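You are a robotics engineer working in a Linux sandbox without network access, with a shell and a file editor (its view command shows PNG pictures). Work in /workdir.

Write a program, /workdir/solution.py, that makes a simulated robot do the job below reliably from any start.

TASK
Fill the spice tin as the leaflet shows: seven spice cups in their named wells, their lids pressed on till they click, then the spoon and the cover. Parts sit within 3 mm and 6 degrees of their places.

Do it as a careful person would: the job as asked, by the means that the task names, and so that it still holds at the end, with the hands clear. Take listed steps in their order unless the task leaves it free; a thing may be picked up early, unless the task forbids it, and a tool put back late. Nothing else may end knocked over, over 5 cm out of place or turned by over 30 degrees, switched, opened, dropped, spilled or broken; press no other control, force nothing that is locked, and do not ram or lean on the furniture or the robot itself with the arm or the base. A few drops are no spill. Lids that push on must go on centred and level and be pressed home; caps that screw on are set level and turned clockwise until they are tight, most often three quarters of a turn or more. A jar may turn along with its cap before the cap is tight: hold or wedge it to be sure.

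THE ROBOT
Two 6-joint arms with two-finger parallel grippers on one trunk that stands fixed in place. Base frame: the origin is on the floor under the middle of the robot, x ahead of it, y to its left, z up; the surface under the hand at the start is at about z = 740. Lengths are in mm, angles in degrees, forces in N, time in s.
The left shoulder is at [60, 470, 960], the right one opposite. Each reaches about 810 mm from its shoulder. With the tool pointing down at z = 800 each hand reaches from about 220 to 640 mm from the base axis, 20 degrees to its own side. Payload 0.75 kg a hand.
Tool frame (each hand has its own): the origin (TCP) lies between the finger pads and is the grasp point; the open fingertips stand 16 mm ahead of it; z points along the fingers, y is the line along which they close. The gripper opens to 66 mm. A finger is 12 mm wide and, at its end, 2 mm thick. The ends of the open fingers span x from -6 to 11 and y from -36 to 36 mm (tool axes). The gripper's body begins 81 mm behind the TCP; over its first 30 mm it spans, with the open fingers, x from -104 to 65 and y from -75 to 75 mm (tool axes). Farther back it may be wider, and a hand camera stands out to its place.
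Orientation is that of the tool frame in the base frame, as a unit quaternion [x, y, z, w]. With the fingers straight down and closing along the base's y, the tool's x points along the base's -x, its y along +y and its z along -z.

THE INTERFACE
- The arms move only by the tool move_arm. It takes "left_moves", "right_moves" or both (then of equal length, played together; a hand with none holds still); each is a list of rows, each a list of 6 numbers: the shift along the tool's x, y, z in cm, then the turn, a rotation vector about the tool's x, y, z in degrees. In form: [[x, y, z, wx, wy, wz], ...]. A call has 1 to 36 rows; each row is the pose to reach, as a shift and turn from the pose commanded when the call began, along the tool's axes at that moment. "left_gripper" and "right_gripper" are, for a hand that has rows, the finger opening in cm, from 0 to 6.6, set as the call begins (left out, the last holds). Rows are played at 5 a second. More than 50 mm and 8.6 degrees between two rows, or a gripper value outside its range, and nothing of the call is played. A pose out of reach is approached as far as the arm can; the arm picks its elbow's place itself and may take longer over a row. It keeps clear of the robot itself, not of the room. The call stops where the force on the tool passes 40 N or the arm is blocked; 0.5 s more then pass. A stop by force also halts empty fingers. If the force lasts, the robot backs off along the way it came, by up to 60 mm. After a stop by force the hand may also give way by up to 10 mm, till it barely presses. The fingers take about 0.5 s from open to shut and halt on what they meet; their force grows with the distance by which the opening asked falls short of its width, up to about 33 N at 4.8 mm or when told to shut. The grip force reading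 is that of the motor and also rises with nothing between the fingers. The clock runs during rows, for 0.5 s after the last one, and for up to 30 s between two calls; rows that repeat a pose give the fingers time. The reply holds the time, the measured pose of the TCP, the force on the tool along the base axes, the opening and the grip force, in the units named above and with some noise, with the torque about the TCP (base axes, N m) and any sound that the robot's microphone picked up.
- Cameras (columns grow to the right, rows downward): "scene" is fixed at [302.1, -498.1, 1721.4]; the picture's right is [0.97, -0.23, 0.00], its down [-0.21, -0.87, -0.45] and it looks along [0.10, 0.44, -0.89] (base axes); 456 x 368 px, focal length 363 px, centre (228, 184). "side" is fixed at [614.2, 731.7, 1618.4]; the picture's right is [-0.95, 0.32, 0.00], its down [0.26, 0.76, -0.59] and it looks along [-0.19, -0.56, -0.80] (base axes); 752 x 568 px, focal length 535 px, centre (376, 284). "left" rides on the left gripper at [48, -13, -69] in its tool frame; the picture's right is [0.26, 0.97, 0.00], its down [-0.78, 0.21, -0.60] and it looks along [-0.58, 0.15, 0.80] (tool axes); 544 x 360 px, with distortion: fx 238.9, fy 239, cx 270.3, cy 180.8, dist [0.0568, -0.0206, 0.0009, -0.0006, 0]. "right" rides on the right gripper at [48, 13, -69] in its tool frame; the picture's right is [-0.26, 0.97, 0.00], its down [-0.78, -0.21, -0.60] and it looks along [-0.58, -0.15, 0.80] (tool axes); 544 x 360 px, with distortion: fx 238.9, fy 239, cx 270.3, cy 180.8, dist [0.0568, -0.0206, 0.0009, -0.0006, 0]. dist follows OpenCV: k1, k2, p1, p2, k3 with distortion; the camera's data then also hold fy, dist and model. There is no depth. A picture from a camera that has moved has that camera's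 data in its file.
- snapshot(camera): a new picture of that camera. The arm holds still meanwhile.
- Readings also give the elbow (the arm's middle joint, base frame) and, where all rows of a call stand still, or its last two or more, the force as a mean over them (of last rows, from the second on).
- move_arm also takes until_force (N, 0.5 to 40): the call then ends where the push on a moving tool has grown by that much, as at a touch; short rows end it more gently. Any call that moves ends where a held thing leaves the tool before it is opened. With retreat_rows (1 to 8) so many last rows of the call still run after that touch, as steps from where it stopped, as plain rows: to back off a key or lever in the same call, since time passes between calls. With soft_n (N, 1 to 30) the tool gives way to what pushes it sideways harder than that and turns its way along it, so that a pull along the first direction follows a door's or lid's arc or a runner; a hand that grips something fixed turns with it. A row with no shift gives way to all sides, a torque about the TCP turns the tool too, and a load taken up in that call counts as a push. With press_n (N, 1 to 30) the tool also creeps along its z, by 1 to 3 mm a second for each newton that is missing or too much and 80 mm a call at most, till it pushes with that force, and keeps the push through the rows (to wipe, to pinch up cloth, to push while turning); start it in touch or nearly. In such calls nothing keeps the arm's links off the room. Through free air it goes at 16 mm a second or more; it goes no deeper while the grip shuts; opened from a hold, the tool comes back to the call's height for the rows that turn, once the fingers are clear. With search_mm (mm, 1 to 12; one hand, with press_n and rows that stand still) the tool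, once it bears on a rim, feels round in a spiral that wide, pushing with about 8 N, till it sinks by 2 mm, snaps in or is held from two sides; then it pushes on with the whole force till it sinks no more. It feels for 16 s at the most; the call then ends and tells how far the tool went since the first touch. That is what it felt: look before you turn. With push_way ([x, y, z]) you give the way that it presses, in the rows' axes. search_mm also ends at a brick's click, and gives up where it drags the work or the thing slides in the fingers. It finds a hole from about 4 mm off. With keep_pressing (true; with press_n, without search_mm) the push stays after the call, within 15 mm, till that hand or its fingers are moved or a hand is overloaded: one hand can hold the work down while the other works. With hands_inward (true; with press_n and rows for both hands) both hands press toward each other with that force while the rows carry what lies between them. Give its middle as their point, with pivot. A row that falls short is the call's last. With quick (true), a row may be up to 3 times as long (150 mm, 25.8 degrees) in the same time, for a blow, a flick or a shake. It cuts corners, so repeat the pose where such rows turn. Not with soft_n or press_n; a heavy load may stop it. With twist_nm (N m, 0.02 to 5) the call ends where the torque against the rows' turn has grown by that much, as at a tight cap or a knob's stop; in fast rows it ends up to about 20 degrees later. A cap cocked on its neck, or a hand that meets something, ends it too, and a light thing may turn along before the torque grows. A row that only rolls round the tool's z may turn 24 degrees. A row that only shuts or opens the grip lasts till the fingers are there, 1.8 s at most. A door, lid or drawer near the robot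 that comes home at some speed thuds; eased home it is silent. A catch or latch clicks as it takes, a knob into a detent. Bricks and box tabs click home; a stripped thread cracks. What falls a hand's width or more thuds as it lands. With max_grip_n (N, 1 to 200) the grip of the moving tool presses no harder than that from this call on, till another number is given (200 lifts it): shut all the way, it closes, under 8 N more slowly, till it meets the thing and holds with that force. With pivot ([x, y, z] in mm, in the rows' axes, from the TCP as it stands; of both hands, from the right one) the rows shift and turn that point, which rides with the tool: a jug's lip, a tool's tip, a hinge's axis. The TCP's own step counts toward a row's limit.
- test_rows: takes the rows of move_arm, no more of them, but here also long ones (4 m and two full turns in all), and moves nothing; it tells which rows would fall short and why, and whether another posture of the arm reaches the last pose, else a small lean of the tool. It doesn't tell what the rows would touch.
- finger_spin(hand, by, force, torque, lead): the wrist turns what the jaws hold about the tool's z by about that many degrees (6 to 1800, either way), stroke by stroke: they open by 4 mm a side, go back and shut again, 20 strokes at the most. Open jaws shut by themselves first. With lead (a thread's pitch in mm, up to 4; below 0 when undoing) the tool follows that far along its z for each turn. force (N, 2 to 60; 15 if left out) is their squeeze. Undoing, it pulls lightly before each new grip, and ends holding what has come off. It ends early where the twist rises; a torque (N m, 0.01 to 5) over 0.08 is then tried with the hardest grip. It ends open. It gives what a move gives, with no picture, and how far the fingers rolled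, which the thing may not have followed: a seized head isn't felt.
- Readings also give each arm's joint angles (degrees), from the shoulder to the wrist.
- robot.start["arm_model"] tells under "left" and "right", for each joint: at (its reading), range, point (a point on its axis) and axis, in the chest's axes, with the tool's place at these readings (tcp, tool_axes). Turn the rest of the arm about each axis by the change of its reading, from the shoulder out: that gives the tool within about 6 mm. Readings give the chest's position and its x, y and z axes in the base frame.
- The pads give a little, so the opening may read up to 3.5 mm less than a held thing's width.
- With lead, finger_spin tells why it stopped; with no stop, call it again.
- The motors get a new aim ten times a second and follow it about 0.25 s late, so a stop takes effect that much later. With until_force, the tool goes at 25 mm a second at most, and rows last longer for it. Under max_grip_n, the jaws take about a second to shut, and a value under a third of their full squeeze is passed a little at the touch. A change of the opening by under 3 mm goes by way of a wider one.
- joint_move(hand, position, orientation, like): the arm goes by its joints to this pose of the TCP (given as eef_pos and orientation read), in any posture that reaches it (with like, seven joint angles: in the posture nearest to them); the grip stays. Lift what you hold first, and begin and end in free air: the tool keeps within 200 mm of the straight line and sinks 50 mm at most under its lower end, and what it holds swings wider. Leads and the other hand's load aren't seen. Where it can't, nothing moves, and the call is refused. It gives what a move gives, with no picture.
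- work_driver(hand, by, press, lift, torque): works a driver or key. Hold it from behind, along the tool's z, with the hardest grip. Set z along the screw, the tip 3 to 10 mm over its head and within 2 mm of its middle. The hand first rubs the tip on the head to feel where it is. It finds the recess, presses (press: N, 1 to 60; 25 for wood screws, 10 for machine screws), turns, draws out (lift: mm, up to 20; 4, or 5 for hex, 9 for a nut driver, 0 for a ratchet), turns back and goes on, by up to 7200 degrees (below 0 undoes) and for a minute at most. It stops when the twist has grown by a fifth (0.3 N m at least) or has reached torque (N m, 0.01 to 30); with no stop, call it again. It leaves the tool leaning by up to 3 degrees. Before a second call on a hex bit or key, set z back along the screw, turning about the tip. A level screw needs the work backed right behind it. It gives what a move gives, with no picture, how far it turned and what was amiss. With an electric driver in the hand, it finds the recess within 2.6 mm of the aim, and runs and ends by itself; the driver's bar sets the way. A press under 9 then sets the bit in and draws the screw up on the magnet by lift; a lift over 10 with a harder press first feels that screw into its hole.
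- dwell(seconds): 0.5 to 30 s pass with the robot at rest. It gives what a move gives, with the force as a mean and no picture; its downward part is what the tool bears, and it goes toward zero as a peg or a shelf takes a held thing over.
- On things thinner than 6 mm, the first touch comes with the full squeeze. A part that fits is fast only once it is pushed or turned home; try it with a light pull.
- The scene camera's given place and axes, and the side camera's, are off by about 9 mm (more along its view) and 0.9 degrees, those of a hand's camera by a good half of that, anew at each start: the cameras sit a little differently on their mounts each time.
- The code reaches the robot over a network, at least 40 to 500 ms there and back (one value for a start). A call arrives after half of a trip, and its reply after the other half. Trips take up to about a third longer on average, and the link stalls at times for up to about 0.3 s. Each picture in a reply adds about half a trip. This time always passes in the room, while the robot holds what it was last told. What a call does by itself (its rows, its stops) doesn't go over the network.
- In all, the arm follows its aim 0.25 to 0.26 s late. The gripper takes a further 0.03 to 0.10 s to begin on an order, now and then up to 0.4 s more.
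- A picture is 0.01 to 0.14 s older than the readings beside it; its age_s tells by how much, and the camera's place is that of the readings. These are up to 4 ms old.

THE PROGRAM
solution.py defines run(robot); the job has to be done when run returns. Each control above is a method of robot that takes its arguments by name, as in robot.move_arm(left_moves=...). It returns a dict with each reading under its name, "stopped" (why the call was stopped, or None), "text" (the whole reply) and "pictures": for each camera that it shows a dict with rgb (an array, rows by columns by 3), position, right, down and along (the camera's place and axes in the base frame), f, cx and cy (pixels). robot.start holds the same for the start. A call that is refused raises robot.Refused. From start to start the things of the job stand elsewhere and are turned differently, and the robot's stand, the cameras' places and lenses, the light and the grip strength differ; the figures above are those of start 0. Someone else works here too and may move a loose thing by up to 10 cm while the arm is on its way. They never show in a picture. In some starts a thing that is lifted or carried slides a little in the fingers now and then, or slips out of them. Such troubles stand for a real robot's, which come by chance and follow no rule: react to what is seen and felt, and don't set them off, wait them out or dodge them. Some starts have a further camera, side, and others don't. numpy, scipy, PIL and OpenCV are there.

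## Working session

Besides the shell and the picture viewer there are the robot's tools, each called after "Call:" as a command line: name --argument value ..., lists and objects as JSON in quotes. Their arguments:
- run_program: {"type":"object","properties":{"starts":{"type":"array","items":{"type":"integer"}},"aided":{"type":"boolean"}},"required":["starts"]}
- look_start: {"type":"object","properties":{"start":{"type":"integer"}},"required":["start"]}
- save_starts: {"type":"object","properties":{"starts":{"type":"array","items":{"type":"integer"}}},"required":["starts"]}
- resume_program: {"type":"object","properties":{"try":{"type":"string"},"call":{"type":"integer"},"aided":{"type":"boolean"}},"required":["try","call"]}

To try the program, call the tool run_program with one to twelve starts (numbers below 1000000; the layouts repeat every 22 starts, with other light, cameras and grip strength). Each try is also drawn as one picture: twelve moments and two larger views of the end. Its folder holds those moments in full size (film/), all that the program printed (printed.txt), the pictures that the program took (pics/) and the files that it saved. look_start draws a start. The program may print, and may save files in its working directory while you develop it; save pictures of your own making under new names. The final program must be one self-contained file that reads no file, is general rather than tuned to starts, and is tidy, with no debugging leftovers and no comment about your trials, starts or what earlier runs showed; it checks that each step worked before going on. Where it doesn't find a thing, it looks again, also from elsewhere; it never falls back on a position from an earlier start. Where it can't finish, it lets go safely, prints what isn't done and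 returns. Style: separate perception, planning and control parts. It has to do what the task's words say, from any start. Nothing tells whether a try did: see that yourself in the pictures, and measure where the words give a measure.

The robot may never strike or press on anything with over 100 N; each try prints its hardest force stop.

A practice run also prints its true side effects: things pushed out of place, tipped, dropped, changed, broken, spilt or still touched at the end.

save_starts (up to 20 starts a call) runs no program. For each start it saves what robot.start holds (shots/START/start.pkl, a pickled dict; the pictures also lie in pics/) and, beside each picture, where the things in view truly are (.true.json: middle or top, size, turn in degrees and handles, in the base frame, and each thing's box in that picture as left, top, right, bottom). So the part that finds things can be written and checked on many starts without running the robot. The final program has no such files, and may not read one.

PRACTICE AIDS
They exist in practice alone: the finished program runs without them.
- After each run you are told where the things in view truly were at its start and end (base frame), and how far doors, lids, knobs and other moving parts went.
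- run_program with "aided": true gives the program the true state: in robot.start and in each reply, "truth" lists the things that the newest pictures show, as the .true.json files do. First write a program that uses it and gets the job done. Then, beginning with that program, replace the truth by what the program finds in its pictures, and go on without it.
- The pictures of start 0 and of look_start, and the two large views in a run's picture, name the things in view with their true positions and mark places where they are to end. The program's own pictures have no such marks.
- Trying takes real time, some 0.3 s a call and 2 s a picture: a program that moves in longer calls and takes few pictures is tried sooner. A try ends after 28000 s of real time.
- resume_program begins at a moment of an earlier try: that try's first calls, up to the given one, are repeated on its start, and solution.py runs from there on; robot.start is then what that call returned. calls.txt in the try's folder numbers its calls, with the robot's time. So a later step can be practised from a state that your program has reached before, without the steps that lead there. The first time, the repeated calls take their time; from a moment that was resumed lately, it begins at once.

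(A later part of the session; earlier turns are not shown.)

Call:
run_program --starts '[158,159,160,162,163,164,172,178]'

```text
start 158: the program ran to its end; ended at 797 s after 413 calls; force stops 0; side effects: none; picture: runs/025_start158/film.png
truly, at the start (base frame, mm): spice tin middle [517.0, 71.0, 760.0], turned -93.0 degrees; garam masala cup middle [341.0, 250.0, 761.0], turned -91.0 degrees; turmeric cup middle [360.0, 447.0, 761.0], turned 180.0 degrees; chilli cup middle [353.0, 355.0, 761.0], turned 85.0 degrees; cardamom cup middle [277.0, 447.0, 761.0], turned 89.0 degrees; mustard cup middle [470.0, 516.0, 761.0], turned -178.0 degrees; coriander cup middle [721.0, 305.0, 761.0], turned 84.0 degrees; mace cup middle [642.0, 457.0, 761.0], turned -98.0 degrees; spice spoon middle [404.0, -106.0, 774.0], turned -99.0 degrees; tin cover middle [500.0, -260.0, 787.0], turned -90.0 degrees; cup lid middle [468.0, 354.0, 751.0], turned 152.0 degrees; cup lid middle [343.0, 148.0, 751.0], turned 96.0 degrees; cup lid middle [246.0, 33.0, 751.0], turned -106.0 degrees; cup lid middle [326.0, -113.0, 751.0], turned -65.0 degrees; cup lid middle [330.0, -232.0, 751.0], turned -30.0 degrees; cup lid middle [329.0, -349.0, 751.0], turned -131.0 degrees
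truly, at the end (base frame, mm): spice tin middle [525.0, 65.0, 760.0], turned -93.0 degrees; garam masala cup middle [524.0, 64.0, 765.0], turned -58.0 degrees; turmeric cup middle [521.0, -3.0, 765.0], turned -149.0 degrees; chilli cup middle [583.0, 27.0, 765.0], turned 134.0 degrees; cardamom cup middle [585.0, 96.0, 765.0], turned 178.0 degrees; mustard cup middle [530.0, 132.0, 765.0], turned 157.0 degrees; coriander cup middle [467.0, 101.0, 765.0], turned 26.0 degrees; mace cup middle [464.0, 34.0, 765.0], turned -163.0 degrees; spice spoon middle [436.0, 69.0, 786.0], turned -93.0 degrees; tin cover middle [525.0, 64.0, 801.0], turned -103.0 degrees; cup lid middle [530.0, 132.0, 793.0], turned 174.0 degrees; cup lid middle [524.0, 64.0, 793.0], turned 146.0 degrees; cup lid middle [583.0, 27.0, 793.0], turned -31.0 degrees; cup lid middle [585.0, 96.0, 793.0], turned -34.0 degrees; cup lid middle [467.0, 101.0, 793.0], turned -34.0 degrees; cup lid middle [521.0, -3.0, 793.0], turned -176.0 degrees
Setback: the chilli cup is not where it was.
The tin is filled and covered.

start 159: the program ran to its end; ended at 210 s after 127 calls; force stops 0; side effects: none; picture: runs/025_start159/film.png
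truly, at the start (base frame, mm): spice tin middle [571.0, 12.0, 760.0], turned -178.0 degrees; garam masala cup middle [707.0, 450.0, 761.0], turned -18.0 degrees; turmeric cup middle [397.0, 486.0, 761.0], turned 107.0 degrees; chilli cup middle [397.0, 115.0, 761.0], turned 178.0 degrees; cardamom cup middle [617.0, 447.0, 761.0], turned 27.0 degrees; mustard cup middle [416.0, 275.0, 761.0], turned 8.0 degrees; coriander cup middle [309.0, 230.0, 761.0], turned -151.0 degrees; mace cup middle [503.0, 380.0, 761.0], turned -48.0 degrees; spice spoon middle [433.0, -193.0, 774.0], turned -92.0 degrees; tin cover middle [604.0, -308.0, 787.0], turned -88.0 degrees; cup lid middle [406.0, 372.0, 751.0], turned 59.0 degrees; cup lid middle [380.0, 2.0, 751.0], turned 81.0 degrees; cup lid middle [355.0, -89.0, 751.0], turned -15.0 degrees; cup lid middle [315.0, -187.0, 751.0], turned -23.0 degrees; cup lid middle [324.0, -470.0, 751.0], turned 124.0 degrees; cup lid middle [367.0, -362.0, 751.0], turned -141.0 degrees
truly, at the end (base frame, mm): spice tin middle [571.0, 12.0, 760.0], turned -178.0 degrees; garam masala cup middle [707.0, 450.0, 761.0], turned -18.0 degrees; turmeric cup middle [397.0, 486.0, 761.0], turned 107.0 degrees; chilli cup middle [397.0, 115.0, 761.0], turned 178.0 degrees; cardamom cup middle [617.0, 447.0, 761.0], turned 27.0 degrees; mustard cup middle [416.0, 275.0, 761.0], turned 8.0 degrees; coriander cup middle [309.0, 230.0, 761.0], turned -151.0 degrees; mace cup middle [503.0, 380.0, 761.0], turned -48.0 degrees; spice spoon middle [433.0, -193.0, 774.0], turned -92.0 degrees; tin cover middle [604.0, -308.0, 787.0], turned -88.0 degrees; cup lid middle [406.0, 372.0, 751.0], turned 59.0 degrees; cup lid middle [380.0, 2.0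, 751.0], turned 81.0 degrees; cup lid middle [355.0, -89.0, 751.0], turned -15.0 degrees; cup lid middle [315.0, -187.0, 751.0], turned -23.0 degrees; cup lid middle [324.0, -470.0, 751.0], turned 124.0 degrees; cup lid middle [367.0, -362.0, 751.0], turned -141.0 degrees
Setback: the tin is not to be seen.
Setback: the tin is not to be seen.
Giving up: not found: tin.
Not done: the garam masala cup is not in its well; the cardamom cup is not in its well; the chilli cup is not in its well; the turmeric cup is not in its well; the mace cup is not in its well; the coriander cup is not in its well; the mustard cup is not in its well; the garam masala cup has no lid on; the cardamom cup has no lid on; the chilli cup has no lid on; the turmeric cup has no lid on; the mace cup has no lid on; the coriander cup has no lid on; the mustard cup has no lid on; the spoon is not in its socket; the cover is not on

start 160: the program ran to its end; ended at 671 s after 419 calls; force stops 0; side effects: none; picture: runs/025_start160/film.png
truly, at the start (base frame, mm): spice tin middle [470.0, 150.0, 760.0], turned -93.0 degrees; garam masala cup middle [538.0, 324.0, 761.0], turned -1.0 degrees; turmeric cup middle [354.0, 435.0, 761.0], turned -90.0 degrees; chilli cup middle [619.0, 453.0, 761.0], turned -129.0 degrees; cardamom cup middle [262.0, 320.0, 761.0], turned 90.0 degrees; mustard cup middle [414.0, 564.0, 761.0], turned 57.0 degrees; coriander cup middle [586.0, 578.0, 761.0], turned -39.0 degrees; mace cup middle [262.0, 429.0, 761.0], turned -124.0 degrees; spice spoon middle [347.0, -65.0, 774.0], turned -73.0 degrees; tin cover middle [548.0, -240.0, 787.0], turned 90.0 degrees; cup lid middle [292.0, 231.0, 751.0], turned -78.0 degrees; cup lid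 middle [246.0, 126.0, 751.0], turned -85.0 degrees; cup lid middle [251.0, 25.0, 751.0], turned -80.0 degrees; cup lid middle [370.0, -149.0, 751.0], turned 31.0 degrees; cup lid middle [247.0, -123.0, 751.0], turned 65.0 degrees; cup lid middle [300.0, -241.0, 751.0], turned -87.0 degrees
truly, at the end (base frame, mm): spice tin middle [470.0, 150.0, 760.0], turned -93.0 degrees; garam masala cup middle [470.0, 151.0, 765.0], turned -17.0 degrees; turmeric cup middle [467.0, 82.0, 765.0], turned -101.0 degrees; chilli cup middle [526.0, 114.0, 765.0], turned -154.0 degrees; cardamom cup middle [531.0, 180.0, 765.0], turned 146.0 degrees; mustard cup middle [474.0, 219.0, 765.0], turned 25.0 degrees; coriander cup middle [414.0, 187.0, 765.0], turned -97.0 degrees; mace cup middle [409.0, 119.0, 765.0], turned -128.0 degrees; spice spoon middle [381.0, 155.0, 786.0], turned -93.0 degrees; tin cover middle [469.0, 149.0, 801.0], turned 82.0 degrees; cup lid middle [526.0, 114.0, 793.0], turned -9.0 degrees; cup lid middle [531.0, 180.0, 793.0], turned 14.0 degrees; cup lid middle [470.0, 151.0, 793.0], turned -15.0 degrees; cup lid middle [474.0, 219.0, 793.0], turned 20.0 degrees; cup lid middle [414.0, 187.0, 793.0], turned 80.0 degrees; cup lid middle [467.0, 82.0, 793.0], turned -137.0 degrees
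Setback: the mustard cup is not where it was.
The tin is filled and covered.

start 162: the program ran to its end; ended at 769 s after 476 calls; force stops 0; side effects: none; picture: runs/025_start162/film.png
truly, at the start (base frame, mm): spice tin middle [579.0, 106.0, 760.0], turned -92.0 degrees; garam masala cup middle [687.0, 379.0, 761.0], turned -156.0 degrees; turmeric cup middle [436.0, 328.0, 761.0], turned -107.0 degrees; chilli cup middle [641.0, 292.0, 761.0], turned -11.0 degrees; cardamom cup middle [588.0, 609.0, 761.0], turned 115.0 degrees; mustard cup middle [374.0, 518.0, 761.0], turned 34.0 degrees; coriander cup middle [325.0, 322.0, 761.0], turned -53.0 degrees; mace cup middle [482.0, 435.0, 761.0], turned -138.0 degrees; spice spoon middle [438.0, -79.0, 774.0], turned -74.0 degrees; tin cover middle [571.0, -323.0, 787.0], turned -68.0 degrees; cup lid middle [327.0, 217.0, 751.0], turned -79.0 degrees; cup lid middle [353.0, 99.0, 751.0], turned -51.0 degrees; cup lid middle [348.0, -35.0, 751.0], turned -79.0 degrees; cup lid middle [543.0, -68.0, 751.0], turned -56.0 degrees; cup lid middle [339.0, -245.0, 751.0], turned -72.0 degrees; cup lid middle [358.0, -341.0, 751.0], turned 158.0 degrees
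truly, at the end (base frame, mm): spice tin middle [569.0, 70.0, 760.0], turned -93.0 degrees; garam masala cup middle [568.0, 71.0, 765.0], turned 176.0 degrees; turmeric cup middle [565.0, 3.0, 765.0], turned -86.0 degrees; chilli cup middle [626.0, 32.0, 765.0], turned -7.0 degrees; cardamom cup middle [631.0, 101.0, 765.0], turned 81.0 degrees; mustard cup middle [573.0, 138.0, 765.0], turned 18.0 degrees; coriander cup middle [513.0, 107.0, 765.0], turned -14.0 degrees; mace cup middle [509.0, 40.0, 765.0], turned -121.0 degrees; spice spoon middle [481.0, 75.0, 786.0], turned -94.0 degrees; tin cover middle [569.0, 70.0, 801.0], turned -74.0 degrees; cup lid middle [568.0, 71.0, 793.0], turned -19.0 degrees; cup lid middle [573.0, 138.0, 793.0], turned 3.0 degrees; cup lid middle [513.0, 107.0, 793.0], turned -55.0 degrees; cup lid middle [631.0, 101.0, 793.0], turned 44.0 degrees; cup lid middle [565.0, 3.0, 793.0], turned -110.0 degrees; cup lid middle [509.0, 40.0, 793.0], turned 129.0 degrees
The tin is filled and covered.

start 163: the program ran to its end; ended at 1050 s after 523 calls; force stops 0; side effects: none; picture: runs/025_start163/film.png
truly, at the start (base frame, mm): spice tin middle [608.0, 149.0, 760.0], turned -87.0 degrees; garam masala cup middle [408.0, 272.0, 761.0], turned -105.0 degrees; turmeric cup middle [515.0, 649.0, 761.0], turned -120.0 degrees; chilli cup middle [442.0, 352.0, 761.0], turned -106.0 degrees; cardamom cup middle [750.0, 435.0, 761.0], turned -8.0 degrees; mustard cup middle [398.0, 549.0, 761.0], turned -123.0 degrees; coriander cup middle [677.0, 347.0, 761.0], turned 107.0 degrees; mace cup middle [487.0, 515.0, 761.0], turned 165.0 degrees; spice spoon middle [488.0, -20.0, 774.0], turned -90.0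 degrees; tin cover middle [623.0, -181.0, 787.0], turned -83.0 degrees; cup lid middle [660.0, 513.0, 751.0], turned 152.0 degrees; cup lid middle [408.0, 134.0, 751.0], turned 161.0 degrees; cup lid middle [409.0, 35.0, 751.0], turned -101.0 degrees; cup lid middle [414.0, -45.0, 751.0], turned -85.0 degrees; cup lid middle [415.0, -147.0, 751.0], turned -108.0 degrees; cup lid middle [411.0, -241.0, 751.0], turned -126.0 degrees
truly, at the end (base frame, mm): spice tin middle [512.0, 123.0, 760.0], turned -84.0 degrees; garam masala cup middle [513.0, 124.0, 765.0], turned -56.0 degrees; turmeric cup middle [519.0, 55.0, 765.0], turned -131.0 degrees; chilli cup middle [575.0, 95.0, 765.0], turned -74.0 degrees; cardamom cup middle [568.0, 162.0, 765.0], turned -45.0 degrees; mustard cup middle [506.0, 191.0, 765.0], turned -140.0 degrees; coriander cup middle [450.0, 153.0, 765.0], turned 78.0 degrees; mace cup middle [457.0, 85.0, 765.0], turned 162.0 degrees; spice spoon middle [424.0, 115.0, 786.0], turned -85.0 degrees; tin cover middle [514.0, 123.0, 801.0], turned -88.0 degrees; cup lid middle [450.0, 153.0, 793.0], turned 114.0 degrees; cup lid middle [457.0, 85.0, 793.0], turned -152.0 degrees; cup lid middle [506.0, 191.0, 793.0], turned -60.0 degrees; cup lid middle [513.0, 124.0, 793.0], turned -51.0 degrees; cup lid middle [568.0, 162.0, 793.0], turned -82.0 degrees; cup lid middle [519.0, 55.0, 793.0], turned -96.0 degrees
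Setback: the cardamom cup is not where it was.
The tin is filled and covered.

start 164: the program ran to its end; ended at 909 s after 486 calls; force stops 0; side effects: none; picture: runs/025_start164/film.png
truly, at the start (base frame, mm): spice tin middle [500.0, -36.0, 760.0], turned 177.0 degrees; garam masala cup middle [274.0, 457.0, 761.0], turned 82.0 degrees; turmeric cup middle [443.0, 447.0, 761.0], turned 20.0 degrees; chilli cup middle [311.0, 156.0, 761.0], turned -6.0 degrees; cardamom cup middle [709.0, 337.0, 761.0], turned -97.0 degrees; mustard cup middle [244.0, 296.0, 761.0], turned 107.0 degrees; coriander cup middle [493.0, 166.0, 761.0], turned -61.0 degrees; mace cup middle [352.0, 363.0, 761.0], turned 42.0 degrees; spice spoon middle [405.0, -203.0, 774.0], turned -97.0 degrees; tin cover middle [526.0, -427.0, 787.0], turned 17.0 degrees; cup lid middle [324.0, -266.0, 751.0], turned -130.0 degrees; cup lid middle [251.0, 23.0, 751.0], turned 169.0 degrees; cup lid middle [294.0, -128.0, 751.0], turned 85.0 degrees; cup lid middle [324.0, -357.0, 751.0], turned 26.0 degrees; cup lid middle [232.0, -288.0, 751.0], turned 158.0 degrees; cup lid middle [228.0, -398.0, 751.0], turned -60.0 degrees
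truly, at the end (base frame, mm): spice tin middle [500.0, -36.0, 760.0], turned 177.0 degrees; garam masala cup middle [499.0, -36.0, 765.0], turned 139.0 degrees; turmeric cup middle [433.0, -33.0, 765.0], turned 25.0 degrees; chilli cup middle [464.0, -93.0, 765.0], turned -13.0 degrees; cardamom cup middle [530.0, -96.0, 765.0], turned 160.0 degrees; mustard cup middle [569.0, -39.0, 765.0], turned 132.0 degrees; coriander cup middle [538.0, 20.0, 765.0], turned -51.0 degrees; mace cup middle [470.0, 25.0, 765.0], turned 51.0 degrees; spice spoon middle [504.0, 52.0, 786.0], turned 177.0 degrees; tin cover middle [500.0, -35.0, 801.0], turned 27.0 degrees; cup lid middle [464.0, -93.0, 793.0], turned -166.0 degrees; cup lid middle [538.0, 20.0, 793.0], turned -131.0 degrees; cup lid middle [433.0, -33.0, 793.0], turned 43.0 degrees; cup lid middle [530.0, -96.0, 793.0], turned -13.0 degrees; cup lid middle [499.0, -36.0, 793.0], turned 67.0 degrees; cup lid middle [569.0, -39.0, 793.0], turned -153.0 degrees
The tin is filled and covered.

start 172: the program ran to its end; ended at 677 s after 436 calls; force stops 0; side effects: none; picture: runs/025_start172/film.png
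truly, at the start (base frame, mm): spice tin middle [577.0, 47.0, 760.0], turned -94.0 degrees; garam masala cup middle [444.0, 341.0, 761.0], turned 2.0 degrees; turmeric cup middle [609.0, 442.0, 761.0], turned -149.0 degrees; chilli cup middle [403.0, 158.0, 761.0], turned 78.0 degrees; cardamom cup middle [340.0, 247.0, 761.0], turned 171.0 degrees; mustard cup middle [355.0, 424.0, 761.0], turned -7.0 degrees; coriander cup middle [437.0, 427.0, 761.0], turned -73.0 degrees; mace cup middle [518.0, 408.0, 761.0], turned 10.0 degrees; spice spoon middle [419.0, -116.0, 774.0], turned -85.0 degrees; tin cover middle [538.0, -280.0, 787.0], turned -97.0 degrees; cup lid middle [323.0, 138.0, 751.0], turned 91.0 degrees; cup lid middle [373.0, 36.0, 751.0], turned -129.0 degrees; cup lid middle [342.0, -70.0, 751.0], turned -7.0 degrees; cup lid middle [343.0, -154.0, 751.0], turned 18.0 degrees; cup lid middle [360.0, -230.0, 751.0], turned -90.0 degrees; cup lid middle [354.0, -329.0, 751.0], turned 78.0 degrees
truly, at the end (base frame, mm): spice tin middle [561.0, 41.0, 760.0], turned -96.0 degrees; garam masala cup middle [562.0, 40.0, 765.0], turned 45.0 degrees; turmeric cup middle [554.0, -26.0, 765.0], turned -143.0 degrees; chilli cup middle [617.0, 1.0, 765.0], turned 57.0 degrees; cardamom cup middle [623.0, 69.0, 765.0], turned 125.0 degrees; mustard cup middle [568.0, 108.0, 765.0], turned -9.0 degrees; coriander cup middle [506.0, 79.0, 765.0], turned -30.0 degrees; mace cup middle [499.0, 14.0, 765.0], turned -4.0 degrees; spice spoon middle [473.0, 50.0, 786.0], turned -96.0 degrees; tin cover middle [562.0, 42.0, 801.0], turned -109.0 degrees; cup lid middle [562.0, 40.0, 793.0], turned 144.0 degrees; cup lid middle [506.0, 79.0, 793.0], turned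 -98.0 degrees; cup lid middle [568.0, 108.0, 793.0], turned 20.0 degrees; cup lid middle [623.0, 69.0, 793.0], turned 47.0 degrees; cup lid middle [617.0, 1.0, 793.0], turned -106.0 degrees; cup lid middle [554.0, -26.0, 793.0], turned 40.0 degrees
Setback: the cardamom cup is not where it was.
The tin is filled and covered.

start 178: the program ran to its end; ended at 813 s after 477 calls; force stops 0; side effects: none; picture: runs/025_start178/film.png
truly, at the start (base frame, mm): spice tin middle [556.0, 8.0, 760.0], turned 91.0 degrees; garam masala cup middle [751.0, 461.0, 761.0], turned 133.0 degrees; turmeric cup middle [412.0, 377.0, 761.0], turned 20.0 degrees; chilli cup middle [343.0, 265.0, 761.0], turned -7.0 degrees; cardamom cup middle [479.0, 487.0, 761.0], turned -72.0 degrees; mustard cup middle [392.0, 523.0, 761.0], turned 80.0 degrees; coriander cup middle [702.0, 353.0, 761.0], turned -172.0 degrees; mace cup middle [302.0, 380.0, 761.0], turned 145.0 degrees; spice spoon middle [399.0, -149.0, 774.0], turned -84.0 degrees; tin cover middle [583.0, -338.0, 787.0], turned -3.0 degrees; cup lid middle [296.0, 118.0, 751.0], turned -175.0 degrees; cup lid middle [314.0, 41.0, 751.0], turned 179.0 degrees; cup lid middle [383.0, 154.0, 751.0], turned 162.0 degrees; cup lid middle [341.0, -42.0, 751.0], turned -51.0 degrees; cup lid middle [370.0, -269.0, 751.0], turned -80.0 degrees; cup lid middle [373.0, -356.0, 751.0], turned -110.0 degrees
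truly, at the end (base frame, mm): spice tin middle [529.0, -70.0, 760.0], turned 87.0 degrees; garam masala cup middle [530.0, -70.0, 765.0], turned 112.0 degrees; turmeric cup middle [533.0, -2.0, 765.0], turned 50.0 degrees; chilli cup middle [473.0, -33.0, 765.0], turned 35.0 degrees; cardamom cup middle [469.0, -102.0, 765.0], turned -84.0 degrees; mustard cup middle [527.0, -138.0, 765.0], turned 0.0 degrees; coriander cup middle [587.0, -107.0, 765.0], turned 102.0 degrees; mace cup middle [590.0, -39.0, 765.0], turned 178.0 degrees; spice spoon middle [618.0, -75.0, 786.0], turned -93.0 degrees; tin cover middle [529.0, -70.0, 801.0], turned 11.0 degrees; cup lid middle [590.0, -39.0, 793.0], turned -119.0 degrees; cup lid middle [533.0, -2.0, 793.0], turned -128.0 degrees; cup lid middle [473.0, -33.0, 793.0], turned -160.0 degrees; cup lid middle [469.0, -102.0, 793.0], turned -96.0 degrees; cup lid middle [587.0, -107.0, 793.0], turned -119.0 degrees; cup lid middle [527.0, -138.0, 793.0], turned -146.0 degrees
Setback: the garam masala cup is not where it was.
The tin is filled and covered.
```

View /workdir/runs/025_start159/film.png

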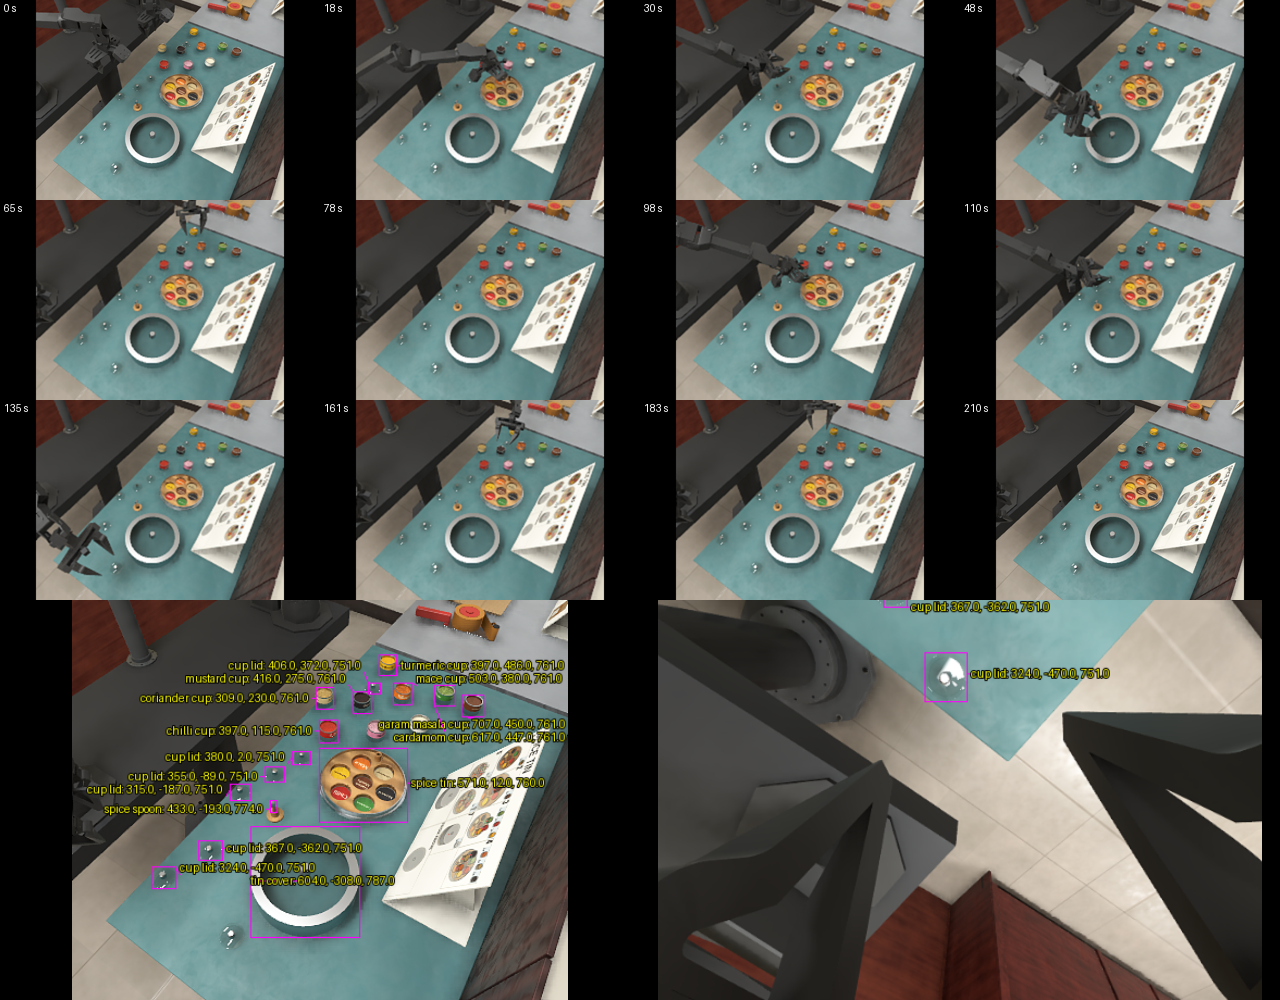

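```bash
cd /workdir; ls src; wc -l src/*; ls runs/025_start159 runs/025_start159/pics | head -80
```

```text
00_head.py
10_kin.py
15_shapes.py
20_view.py
25_fit.py
30_tin.py
35_spot.py
40_world.py
50_paths.py
55_plan.py
60_arm.py
65_scout.py
70_job.py
   15 src/00_head.py
  153 src/10_kin.py
   87 src/15_shapes.py
   81 src/20_view.py
  124 src/25_fit.py
  142 src/30_tin.py
  173 src/35_spot.py
  139 src/40_world.py
  113 src/50_paths.py
  276 src/55_plan.py
  152 src/60_arm.py
  122 src/65_scout.py
  296 src/70_job.py
 1873 total
runs/025_start159:
calls.txt
film
film.png
pics
printed.txt
solution.py

runs/025_start159/pics:
000_left.json
000_left.png
000_right.json
000_right.png
000_scene.json
000_scene.png
000_side.json
000_side.png
007_right.json
007_right.png
009_right.json
009_right.png
012_right.json
012_right.png
014_right.json
014_right.png
017_right.json
017_right.png
019_right.json
019_right.png
022_right.json
022_right.png
024_right.json
024_right.png
027_right.json
027_right.png
029_right.json
029_right.png
032_right.json
032_right.png
035_right.json
035_right.png
037_right.json
037_right.png
039_right.json
039_right.png
044_left.json
044_left.png
046_left.json
046_left.png
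048_left.json
048_left.png
051_left.json
051_left.png
053_left.json
053_left.png
056_left.json
056_left.png
058_left.json
058_left.png
061_left.json
061_left.png
063_left.json
063_left.png
071_right.json
071_right.png
073_right.json
073_right.png
076_right.json
076_right.png
078_right.json
078_right.png
081_right.json
081_right.png
083_right.json
083_right.png
086_right.json
086_right.png
089_right.json
089_right.png
091_right.json
```

```bash
cd /workdir && cat src/15_shapes.py src/20_view.py src/25_fit.py src/30_tin.py
```

```text
# ======================================================================================================================
# The shapes of the hand and of the parts
# ======================================================================================================================

def finger_slice(z):
    """Points round a finger's cross-section, in the tool frame, with y counted outward from its pad."""
    half_width, thickness = 6 + (16 - z) * 0.215, 2 + (16 - z) * 0.41
    return [[3 + k * half_width, y, z] for k in (-1, 0, 1) for y in (0, thickness)]


FINGER_ROOT = [[x, y, z] for x, y in ((-24, 0), (-24, 24), (24, 1), (30, 4), (30, 24)) for z in (-48, -60)]
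FINGER_PARTS = (np.array(finger_slice(16) + finger_slice(-40)), np.array(finger_slice(-40) + FINGER_ROOT))
FINGER = np.array(sum((finger_slice(z) for z in (16, 12, 8, 4, 0, -5, -10, -18, -28, -40)), FINGER_ROOT))
HAND_BODY = np.array([[x, y, z] for x, z in ((-99, -96), (-108, -117), (-60, -113)) for y in (-21, 0, 21)]
                     + [[x, y, -81] for x in (-35, 0, 35) for y in (-75, -50, -25, 0, 25, 50, 75)]
                     + [[65, y, z] for y in (-35, 0, 35) for z in (-60, -100)], float)


def finger_edges(opening):
    """The four straight edges that outline the open fingers in the hand's camera."""
    lines = [np.linspace(*ends, 26) + [0, opening / 2, 0]
             for ends in (([9.0, 3.1, 12], [14.85, 18.9, -20]), ([-3.4, 0.15, 8], [-15.35, 3.45, -25]))]
    return np.vstack([np.stack([line[:-1], line[1:]], axis=1) * [1, side, 1] for line in lines for side in (-1, 1)])


def hand_points(opening):
    finger = FINGER + [0, opening / 2, 0]
    return np.vstack([finger, finger * [1, -1, 1], HAND_BODY])


def circle(radius, height, centre=(0, 0, 0)):
    """The edge of a level circle, as pairs of points close together."""
    outward = ring(int(np.clip(radius * 1.5, 28, 150)))
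    points = centre + outward * radius + UP * height
    return np.stack([points, points + 0.1 * np.cross(UP, outward)], axis=1)


def circles(rings, centre=(0, 0, 0)):
    return np.vstack([circle(radius, height, centre) for radius, height in rings])


def cylinder(radius, height):
    return np.vstack([ring(24) * radius, ring(24) * radius + UP * height])


# The wells in the leaflet's order, in the tin's frame, and the colours of their labels.
WELLS = {"garam masala": np.zeros(3), "cardamom": 68 * heading(120 * DEG), "chilli": 68 * heading(60 * DEG),
         "turmeric": 68 * heading(0), "mace": 68 * heading(300 * DEG), "coriander": 68 * heading(240 * DEG),
         "mustard": 68 * heading(180 * DEG)}
LABEL_COLOURS = {"garam masala": (138, 86, 65), "cardamom": (95, 148, 74), "chilli": (211, 72, 60),
                 "turmeric": (244, 198, 73), "mace": (240, 137, 73), "coriander": (217, 186, 135),
                 "mustard": (68, 62, 58)}
WOOD_COLOUR, STEEL_COLOUR = (192, 144, 95), (185, 175, 170)
SOCKET = np.array([0.0, -89.0, 0.0])
LABEL_RADIUS, WELL_RADIUS, WELL_FLOOR, WELL_TOP = 25.6, 27.5, 4.0, 16.0
WELL_RINGS = ((WELL_RADIUS, WELL_TOP), (28.8, 17.8))
RIM_RINGS = ((108.7, 27.8), (110.9, 28.4))
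SOCKET_RINGS = ((5.0, 38.7), (9.0, 40.0))

TIN_RADIUS, RIM_RADIUS, TRAY_TOP, LID_SEAT = 116.0, 109.8, 18.0, 41.0

# How a part is held: the fingertips' height over its foot, how far behind the tips its middle lies, the openings to
# reach round it and to let it go, the squeeze (N), the openings that mean it is held, and its weight (N).
Grip = namedtuple("Grip", "tip depth wide loose squeeze held weight")

# A round part. `solids` are the (radius, height) of cylinders that enclose it, `rings` those of its plain edges and
# `faint_rings` those of its edges of glass. Each of the `patches` (inner radius, outer radius, height, a, b) speaks
# against the part where the share a of it looks like the table, and for it at the share b. The spoon is found by its
# stand, and measured from the stand's foot.
Shape = namedtuple("Shape", "radius height grip solids rings faint_rings patches", defaults=[()] * 4)
CUP = Shape(26.5, 42, solids=((26.5, 42),), rings=((24, 42), (26.5, 42)),
            patches=((-1, 17, 38, 0.5, 0.1), (40, 50, 20, 0.1, 0.35)),
            grip=Grip(tip=26, depth=7, wide=66, loose=59, squeeze=24, held=(47, 55), weight=0.5))
FALLEN_CUP = Shape(34, 53, grip=Grip(tip=18, depth=7, wide=66, loose=66, squeeze=24, held=(36, 55), weight=0.5))
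LID = Shape(27, 23, solids=((27, 8), (7.5, 23)), rings=((5.1, 23), (7, 20.5)), faint_rings=((23, 4.5), (26.8, 7.5)),
            patches=((-1, 4, 23, 0.6, 0.15), (10, 22, 15, 0.2, 0.65), (30, 38, 0, 0.3, 0.7)),
            grip=Grip(tip=8.5, depth=4.5, wide=34, loose=26, squeeze=26, held=(10.5, 15.5), weight=0.1))
SPOON = Shape(22, 62, solids=((11, 62),), rings=((22, 6),),
              patches=((13, 20, 6, 0.6, 0.2), (26, 32, 3, 0.3, 0.7)),
              grip=Grip(tip=40, depth=7, wide=38, loose=30, squeeze=20, held=(4, 23), weight=0.1))
STAND = SPOON._replace(height=25, solids=((22, 6), (11, 25)))
COVER = Shape(116, 94, solids=((116, 70), (13, 94)), rings=((95, 70), (115.8, 69.5), (10, 94)),
              patches=((99, 112, 70, 0.7, 0.3),),
              grip=Grip(tip=74, depth=8, wide=50, loose=42, squeeze=200, held=(21, 29), weight=3.0))
RIM = Shape(1.2, 28.4, grip=Grip(tip=20.5, depth=2, wide=16, loose=16, squeeze=200, held=(-1, 6), weight=0))


# ======================================================================================================================
# Perception: pictures from the hand cameras
# ======================================================================================================================

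MOUNT = {"left": Pose([47.9, -12.55, -69.57], rot(np.radians([-31.133, -23.982, 72.428]))),
         "right": Pose([47.63, 12.25, -69.61], rot(np.radians([-25.67, -33.345, 100.792])))}


class Calibration:
    """What an arm's readings leave out: an offset of each joint, and how the camera sits on its mount."""

    def __init__(self, hand, errors=np.zeros(12)):
        self.hand = hand
        self.set(errors)

    def set(self, errors):
        self.errors = np.array(errors)
        self.offset, self.mount = self.errors[:6], MOUNT[self.hand].nudged(self.errors[6:])

    def tool(self, q):
        return forward(self.hand, q + self.offset)

    def camera(self, q):
        return self.tool(q) @ self.mount


def sample(image, pixels):
    """The image's values at an array of pixel places; zero outside it."""
    rows = pixels.reshape(len(pixels), -1, 2).astype(np.float32)
    return cv2.remap(image, rows, None, cv2.INTER_LINEAR).reshape(pixels.shape[:-1] + image.shape[2:])


class View:
    """One picture of a hand camera. `free` marks the pixels that the fingers leave uncovered."""

    def __init__(self, picture, calibration, opening):
        self.calibration, self.opening = calibration, opening
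        self.image = picture["rgb"].astype(np.float32)
        self.focal = np.array([picture["f"], picture.get("fy", picture["f"])])
        self.centre = np.array([picture["cx"], picture["cy"]])
        self.distortion = picture.get("dist", np.zeros(5))
        axes = rot(rot_vector(np.column_stack([picture["right"], picture["down"], picture["along"]])))
        self.q = inverse(calibration.hand, Pose(picture["position"], axes) @ MOUNT[calibration.hand].inverse())
        self.refresh()

    def refresh(self):
        """Takes up the calibration as it now stands."""
        self.tool, self.camera = self.calibration.tool(self.q), self.calibration.camera(self.q)
        self.free = np.zeros(self.image.shape[:2], np.float32)
        self.free[2:-2, 2:-2] = 1
        for side, part in itertools.product((-1, 1), FINGER_PARTS):
            self.free = self.without(self.tool((part + [0, self.opening / 2, 0]) * [1, side, 1]))

    def foreseen_from(self, tool):
        """A stand-in for the view from another pose of the tool: the same lens and fingers."""
        view = copy.copy(self)
        view.q = inverse(self.calibration.hand, tool) - self.calibration.offset
        view.tool, view.camera = tool, tool @ self.calibration.mount
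        return view

    def without(self, corners):
        """The free pixels, less those that a convex body with these corners covers."""
        hull = cv2.convexHull(np.clip(self.project(corners), -20000, 20000).round().astype(np.int32))
        return cv2.polylines(cv2.fillConvexPoly(self.free.copy(), hull, 0), [hull], True, 0, 5)

    def project(self, points):
        seen = (points - self.camera.p) @ self.camera.R
        depth = np.maximum(seen[..., 2], 2)
        x, y = seen[..., 0] / depth, seen[..., 1] / depth
        k1, k2, p1, p2, k3 = self.distortion
        r2 = np.minimum(x * x + y * y, 2.2)
        gain = 1 + r2 * (k1 + r2 * (k2 + r2 * k3)) + 2 * np.clip(p1 * y + p2 * x, -0.1, 0.1)
        return np.stack([x * gain + p2 * r2, y * gain + p1 * r2], axis=-1) * self.focal + self.centre


def refreshed(views):
    for view in views:
        view.refresh()
    return views


# ======================================================================================================================
# Perception: fitting a known shape to the edges in a picture
# ======================================================================================================================

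Fit = namedtuple("Fit", "pose support seen information")


def tint(colours):
    """Colour coordinates that hardly change with the brightness of the light."""
    log = np.log(np.asarray(colours, np.float32) + 12)
    return np.stack([log[..., 0] - log[..., 1], log[..., 1] - log[..., 2], 0.35 * log.mean(-1)], axis=-1)


def colour_shares(image, colours):
    """For each of the colours, how surely each pixel shows it rather than another of them, or none."""
    tints = tint(image)
    odds = np.array([np.exp(-(norm(tints - tint(colour)) / 0.14) ** 2) for colour in colours])
    return odds / (odds.sum(0) + 0.002)


def disc_mean(image, radius, hole=-1):
    """The mean over a disc, or over a ring, round each pixel."""
    steps = np.arange(-int(radius), int(radius) + 1)
    distance = np.hypot(*np.meshgrid(steps, steps))
    kernel = ((distance <= radius) & (distance > hole)).astype(np.float32)
    return cv2.filter2D(image.astype(np.float32), -1, kernel / kernel.sum())


def largest_patch(mask):
    _, labels = cv2.connectedComponents(cv2.morphologyEx(mask.astype(np.uint8), cv2.MORPH_OPEN, np.ones((3, 3))))
    return labels == 1 + np.argmax(np.bincount(labels.ravel(), minlength=2)[1:])


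def spread(level, height, tilt_degrees, turn_degrees=0.01):
    """How far a pose may be off, in each of its six ways."""
    return np.array([level, level, height, tilt_degrees * DEG, tilt_degrees * DEG, turn_degrees * DEG])


def nearest_edges(view, edges, free, scale, inside=None):
    """Seeks each expected edge along its normal. Gives the pixels found, the normals and a weight (-1: covered).

    With `inside`, the edge sought is where that colour ends.
    """
    pixels = view.project(edges)
    along, pixels = unit(pixels[:, 1] - pixels[:, 0]), pixels[:, 0]
    across = along[:, ::-1] * [-1, 1]
    reach = np.ceil(3 + 2.5 * scale)
    offsets = np.arange(-reach, reach + 0.1, 0.5)
    places = pixels[:, None] + across[:, None] * offsets[:, None]
    colours = sum(sample(view.image, places + k * along[:, None]) for k in (-1, 0, 1)) / 3
    if inside is None:
        slope = 2 * norm(gaussian_filter1d(colours, 1.1, axis=1, order=1))
    else:
        likeness = np.exp(-(norm(tint(colours) - tint(inside)[:, None]) / 0.16) ** 2)
        slope = -150 * gaussian_filter1d(likeness, 2.0, axis=1, order=1)
    before, peak, after = slope[:, :-2], slope[:, 1:-1], slope[:, 2:]
    found = offsets[1:-1] + 0.25 * np.clip((before - after) / np.minimum(before - 2 * peak + after, -1e-6), -1, 1)
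    strength = np.where((peak > before) & (peak >= after) & (peak > 3), peak, 0)
    best = np.arange(len(edges)), np.argmax(strength * np.exp(-(found / (2.8 * scale)) ** 2), axis=1)
    weight = np.where(sample(free, places).min(1) > 0.99, np.minimum(strength[best] / 15, 1), -1)
    return pixels + across * found[best][:, None], across, weight


def fit_edges(view, edges, guess, doubt, free=None, scales=(1.2, 0.8, 0.5, 0.4), inside=None):
    """The pose near `guess` at which a shape's edges lie on those of the picture. `doubt` is a spread.

    Also tells which share of the edges can be seen, and which share of those was found.
    """
    x, prior = np.zeros(6), np.diag(doubt ** -2.0)
    for scale in scales:
        pixels, across, weight = nearest_edges(view, guess.nudged(x)(edges), view.free if free is None else free,
                                               scale, inside)

        def misses(nudge):
            return np.sum((view.project(guess.nudged(nudge)(edges[:, 0])) - pixels) * across, axis=1)

        J = slopes(misses, x)
        base = misses(x) - J @ x
        for _ in range(6):
            trust = np.maximum(weight, 0) / (1 + ((base + J @ x) / scale) ** 2) ** 2
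            information = J.T @ (J * trust[:, None]) + prior
            x = -np.linalg.solve(information, J.T @ (trust * base))
    seen = weight >= 0
    found = (weight > 0) & (abs(base + J @ x) < 0.7)
    return Fit(guess.nudged(x), found.sum() / max(seen.sum(), 1), seen.mean(), information)


def plan_grid(centre, reach, cell):
    """Points of a square grid on the table, x along the first axis."""
    steps = np.arange(-round(reach / cell), round(reach / cell) + 1) * cell
    x, y = np.meshgrid(centre[0] + steps, centre[1] + steps, indexing="ij")
    return np.dstack([x, y, np.full_like(x, TABLE)])


def sight_line(points, eye, height):
    """Where the lines from the points to the eye pass a level."""
    return points + (eye - points) * (height - points[..., 2:]) / (eye[2] - points[..., 2:])


def hidden_by(points, eye, foot, radius, height):
    """Which points an upright cylinder hides from the eye."""
    start, run = (points - foot)[..., :2], (sight_line(points, eye, foot[2] + height) - points)[..., :2]
    share = np.clip(-np.sum(start * run, -1) / np.maximum(np.sum(run * run, -1), 1e-9), 0, 1)
    return (points[..., 2] < foot[2] + height - 1) & (norm(start + run * share[..., None]) < radius)


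def ring_map(view, grid, rings, free):
    """For each point of a plan grid, how plainly the picture has edges along these level circles round it (to 1)."""
    cell, total = grid[1, 0, 0] - grid[0, 0, 0], 0
    for radius, height in rings:
        pixels = view.project(grid + UP * height)
        plan = cv2.GaussianBlur(sample(view.image, pixels), (0, 0), 0.6)
        shown = cv2.erode(sample(free, pixels), np.ones((3, 3)))
        gx, gy = cv2.Sobel(plan, -1, 0, 1) / 8, cv2.Sobel(plan, -1, 1, 0) / 8
        gain = shown / (cv2.blur(np.sum(gx * gx + gy * gy, -1), (5, 5)) + 12)
        steps = np.arange(-int(radius / cell) - 3, int(radius / cell) + 4)
        x, y = np.meshgrid(steps, steps, indexing="ij")
        band, angle = np.exp(-(np.hypot(x, y) - radius / cell) ** 2), 2 * np.arctan2(y, x)
        for field, pattern in ((gx * gx - gy * gy, np.cos(angle)), (2 * gx * gy, np.sin(angle))):
            kernel = band * pattern / band.sum()
            total = total + cv2.filter2D(field.sum(-1) * gain, -1, kernel, borderType=cv2.BORDER_CONSTANT)
    return total / len(rings)


# ======================================================================================================================
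# Perception: the tin, and each arm's calibration by it
# ======================================================================================================================

def tin_edges(eye, filled):
    """The tin's edges that show from `eye` (in its frame), with cups in the wells named in `filled`."""
    parts = [circles(RIM_RINGS), circles(SOCKET_RINGS, SOCKET)]
    for name, well in WELLS.items():
        if name in filled:
            parts.append(circles(CUP.rings, well + UP * WELL_FLOOR)[::2])
        else:
            floor = circles(((LABEL_RADIUS, WELL_FLOOR), (WELL_RADIUS, WELL_FLOOR)), well)
            shows = norm((sight_line(floor[:, 0], eye, WELL_TOP) - well)[:, :2]) < WELL_RADIUS - 1
            parts += [floor[shows], circles(WELL_RINGS, well)]
    edges = np.vstack(parts)
    for name in filled:
        edges = edges[~hidden_by(edges[:, 0], eye, WELLS[name] + UP * WELL_FLOOR, CUP.radius + 1, CUP.height)]
    return edges


def best_placing(grid, marks, turns):
    """The level pose on a plan grid at which the marks, each a point of the tin and a map, add up to the most."""
    cell, best = grid[1, 0, 0] - grid[0, 0, 0], (-np.inf, None)
    points = np.array([point for point, _ in marks]) / cell
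    border = int(norm(points).max()) + 1
    size = len(grid) - 2 * border
    for turn in turns:
        corners = border + np.round(points @ rot_z(turn).T).astype(int)
        total = sum(scores[i:i + size, j:j + size] for (_, scores), (i, j, _) in zip(marks, corners))
        if total.max() > best[0]:
            i, j = np.unravel_index(total.argmax(), total.shape)
            best = total.max(), Pose(grid[i + border, j + border], rot_z(turn))
    return best


def fit_labels(view, guess, doubt):
    """Betters a rough pose of the empty tin by the outlines of the labels in its wells."""
    eye, edges, colours = guess.inverse()(view.camera.p), [], []
    for name, well in WELLS.items():
        label, brim = circle(LABEL_RADIUS - 0.5, WELL_FLOOR, well), circle(WELL_RADIUS - 0.5, WELL_TOP, well)
        edges.append(np.vstack([label[norm((sight_line(label[:, 0], eye, WELL_TOP) - well)[:, :2]) < WELL_RADIUS],
                                brim[norm((sight_line(brim[:, 0], eye, WELL_FLOOR) - well)[:, :2]) < LABEL_RADIUS]]))
        pixels = view.project(guess(well + 17 * ring(40) + UP * WELL_FLOOR))
        shown = sample(view.image, pixels)[sample(view.free, pixels) > 0.99]
        colours += [np.median(shown, axis=0) if len(shown) else LABEL_COLOURS[name]] * len(edges[-1])
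    return fit_edges(view, np.vstack(edges), guess, doubt, scales=(4, 2.5, 1.5, 1), inside=np.array(colours)).pose


def fit_tin(view, guess, doubt, filled=(), **options):
    return fit_edges(view, tin_edges(guess.inverse()(view.camera.p), filled), guess, doubt, **options)


def find_tin(view, around, reach):
    """Seeks the empty tin by the pattern of its seven colours; the view need not be calibrated. May give None."""
    cell, doubt = 3.0, spread(30, 20, 5, 10)
    grid = plan_grid(around, reach + 70, cell)
    pixels, shares = view.project(grid + UP * 10), colour_shares(view.image, [*LABEL_COLOURS.values(), WOOD_COLOUR])
    marks = [(well, disc_mean(sample((share - 0.25) * view.free, pixels), 24 / cell))
             for well, share in zip(WELLS.values(), shares)]
    match, guess = best_placing(grid, marks, np.arange(0, 360, 5) * DEG)
    if match < 0.6:
        return None
    fit = fit_tin(view, fit_labels(view, fit_labels(view, guess, doubt), doubt), doubt)
    return fit if fit.support > 0.45 and fit.seen > 0.3 else None


def track_tin(view, last, filled, free):
    """Fits the tin at its last pose, or else wherever near that its round edges show. May give None."""
    doubt = spread(4, 2, 0.5, 3)
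    near = fit_tin(view, last, doubt, filled, free=free)
    if near.support > 0.65 and near.seen > 0.1:
        return near
    grid = plan_grid(last.p, 260, 1.5)
    cups = ring_map(view, grid + UP * WELL_FLOOR, CUP.rings, free)
    wells = ring_map(view, grid, (WELL_RINGS[0], (LABEL_RADIUS, WELL_FLOOR)), free)
    marks = [(well, cups if name in filled else wells) for name, well in WELLS.items()]
    marks.append((np.zeros(3), 3 * ring_map(view, grid, RIM_RINGS, free)))
    _, guess = best_placing(grid, marks, bearing(last.R[:, 0]) + np.arange(-27, 28, 1.5) * DEG)
    far = fit_tin(view, guess, doubt, filled, free=free, scales=(2, 1.2, 0.8, 0.5, 0.4))
    return max((f for f in (near, far) if f.support > 0.45 and f.seen > 0.2), key=lambda f: f.support, default=None)


CALIBRATION_DOUBT = np.r_[np.array([0.001, 0.5, 0.5, 3, 3, 3]) * DEG, [5] * 3, [0.5 * DEG] * 3]
POSTURE_NOISE = spread(0.25, 0.25, 0.06, 0.06)


def whitener(fit):
    """The matrix that scales a miss of the fitted pose to units of its uncertainty."""
    return np.linalg.cholesky(np.linalg.inv(np.linalg.inv(fit.information) + np.diag(POSTURE_NOISE ** 2))).T


def fit_fingers(views):
    """Finds the tool by its fingers, which alone stay sharp in the mean of several views."""
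    mean = copy.copy(views[-1])
    mean.image = np.mean([view.image for view in views], axis=0)
    mean.refresh()
    return mean, fit_edges(mean, finger_edges(mean.opening), mean.tool, spread(3, 3, 0.7, 0.7),
                           free=np.ones_like(mean.free), scales=(5, 2.5, 1, 0.5))


def calibrate(calibration, sightings):
    """Finds the errors that make all (view, fit) pairs show one level tin on the table, and the fingers in place.

    Gives the tin's pose and how many of the pairs agree with it. The waist's offset can't be told and stays zero.
    """
    shown = [(view.q, view.camera.inverse() @ fit.pose, whitener(fit)) for view, fit in sightings]
    guess = levelled(sightings[-1][1].pose)
    doubt = np.r_[CALIBRATION_DOUBT, spread(100, 0.3, 0.01, 20)]

    def misses(x, fingers):
        trial, tin = Calibration(calibration.hand, (x * doubt)[:12]), guess.nudged((x * doubt)[12:])
        return np.concatenate([weight @ tin.step_to(trial.camera(q) @ pose) for q, pose, weight in shown]
                              + [weight @ Pose().step_to(trial.mount @ pose) for pose, weight in fingers] + [x])

    def solve(x, loss, fingers=()):
        result = least_squares(misses, x, loss=loss, f_scale=2.5, x_scale="jac", max_nfev=50, args=(fingers,))
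        calibration.set((result.x * doubt)[:12])
        return result

    best = solve(solve(np.zeros(18), "soft_l1").x, "cauchy")
    mean, fit = fit_fingers([view for view, _ in sightings])
    if fit.support > 0.8:
        best = solve(best.x, "cauchy", [(mean.camera.inverse() @ fit.pose, whitener(fit))])
    return guess.nudged((best.x * doubt)[12:]), int(np.sum(norm(best.fun[:6 * len(shown)].reshape(-1, 6)) < 8))


def match_waists(calibrations, tins):
    """Sets both waists' offsets so that the arms agree on the tin's pose, and gives that pose."""
    def turned(hand, angle):
        return Pose(shoulder(hand), rot_z(angle)) @ Pose(-shoulder(hand)) @ tins[hand]

    def misses(angles):
        step = turned("left", angles[0]).step_to(turned("right", angles[1]))
        return np.r_[step[:2] / 2, step[5] / (0.5 * DEG), angles / (1.5 * DEG)]

    result = least_squares(misses, np.zeros(2))
    angles = result.x if norm(result.fun) < 4.5 else np.zeros(2)      # otherwise the tin was moved in between
    for hand, angle in zip(HANDS, angles):
        calibrations[hand].set(calibrations[hand].errors + np.eye(12)[0] * -SIDE[hand] * angle)
    return turned("left", angles[0])
```

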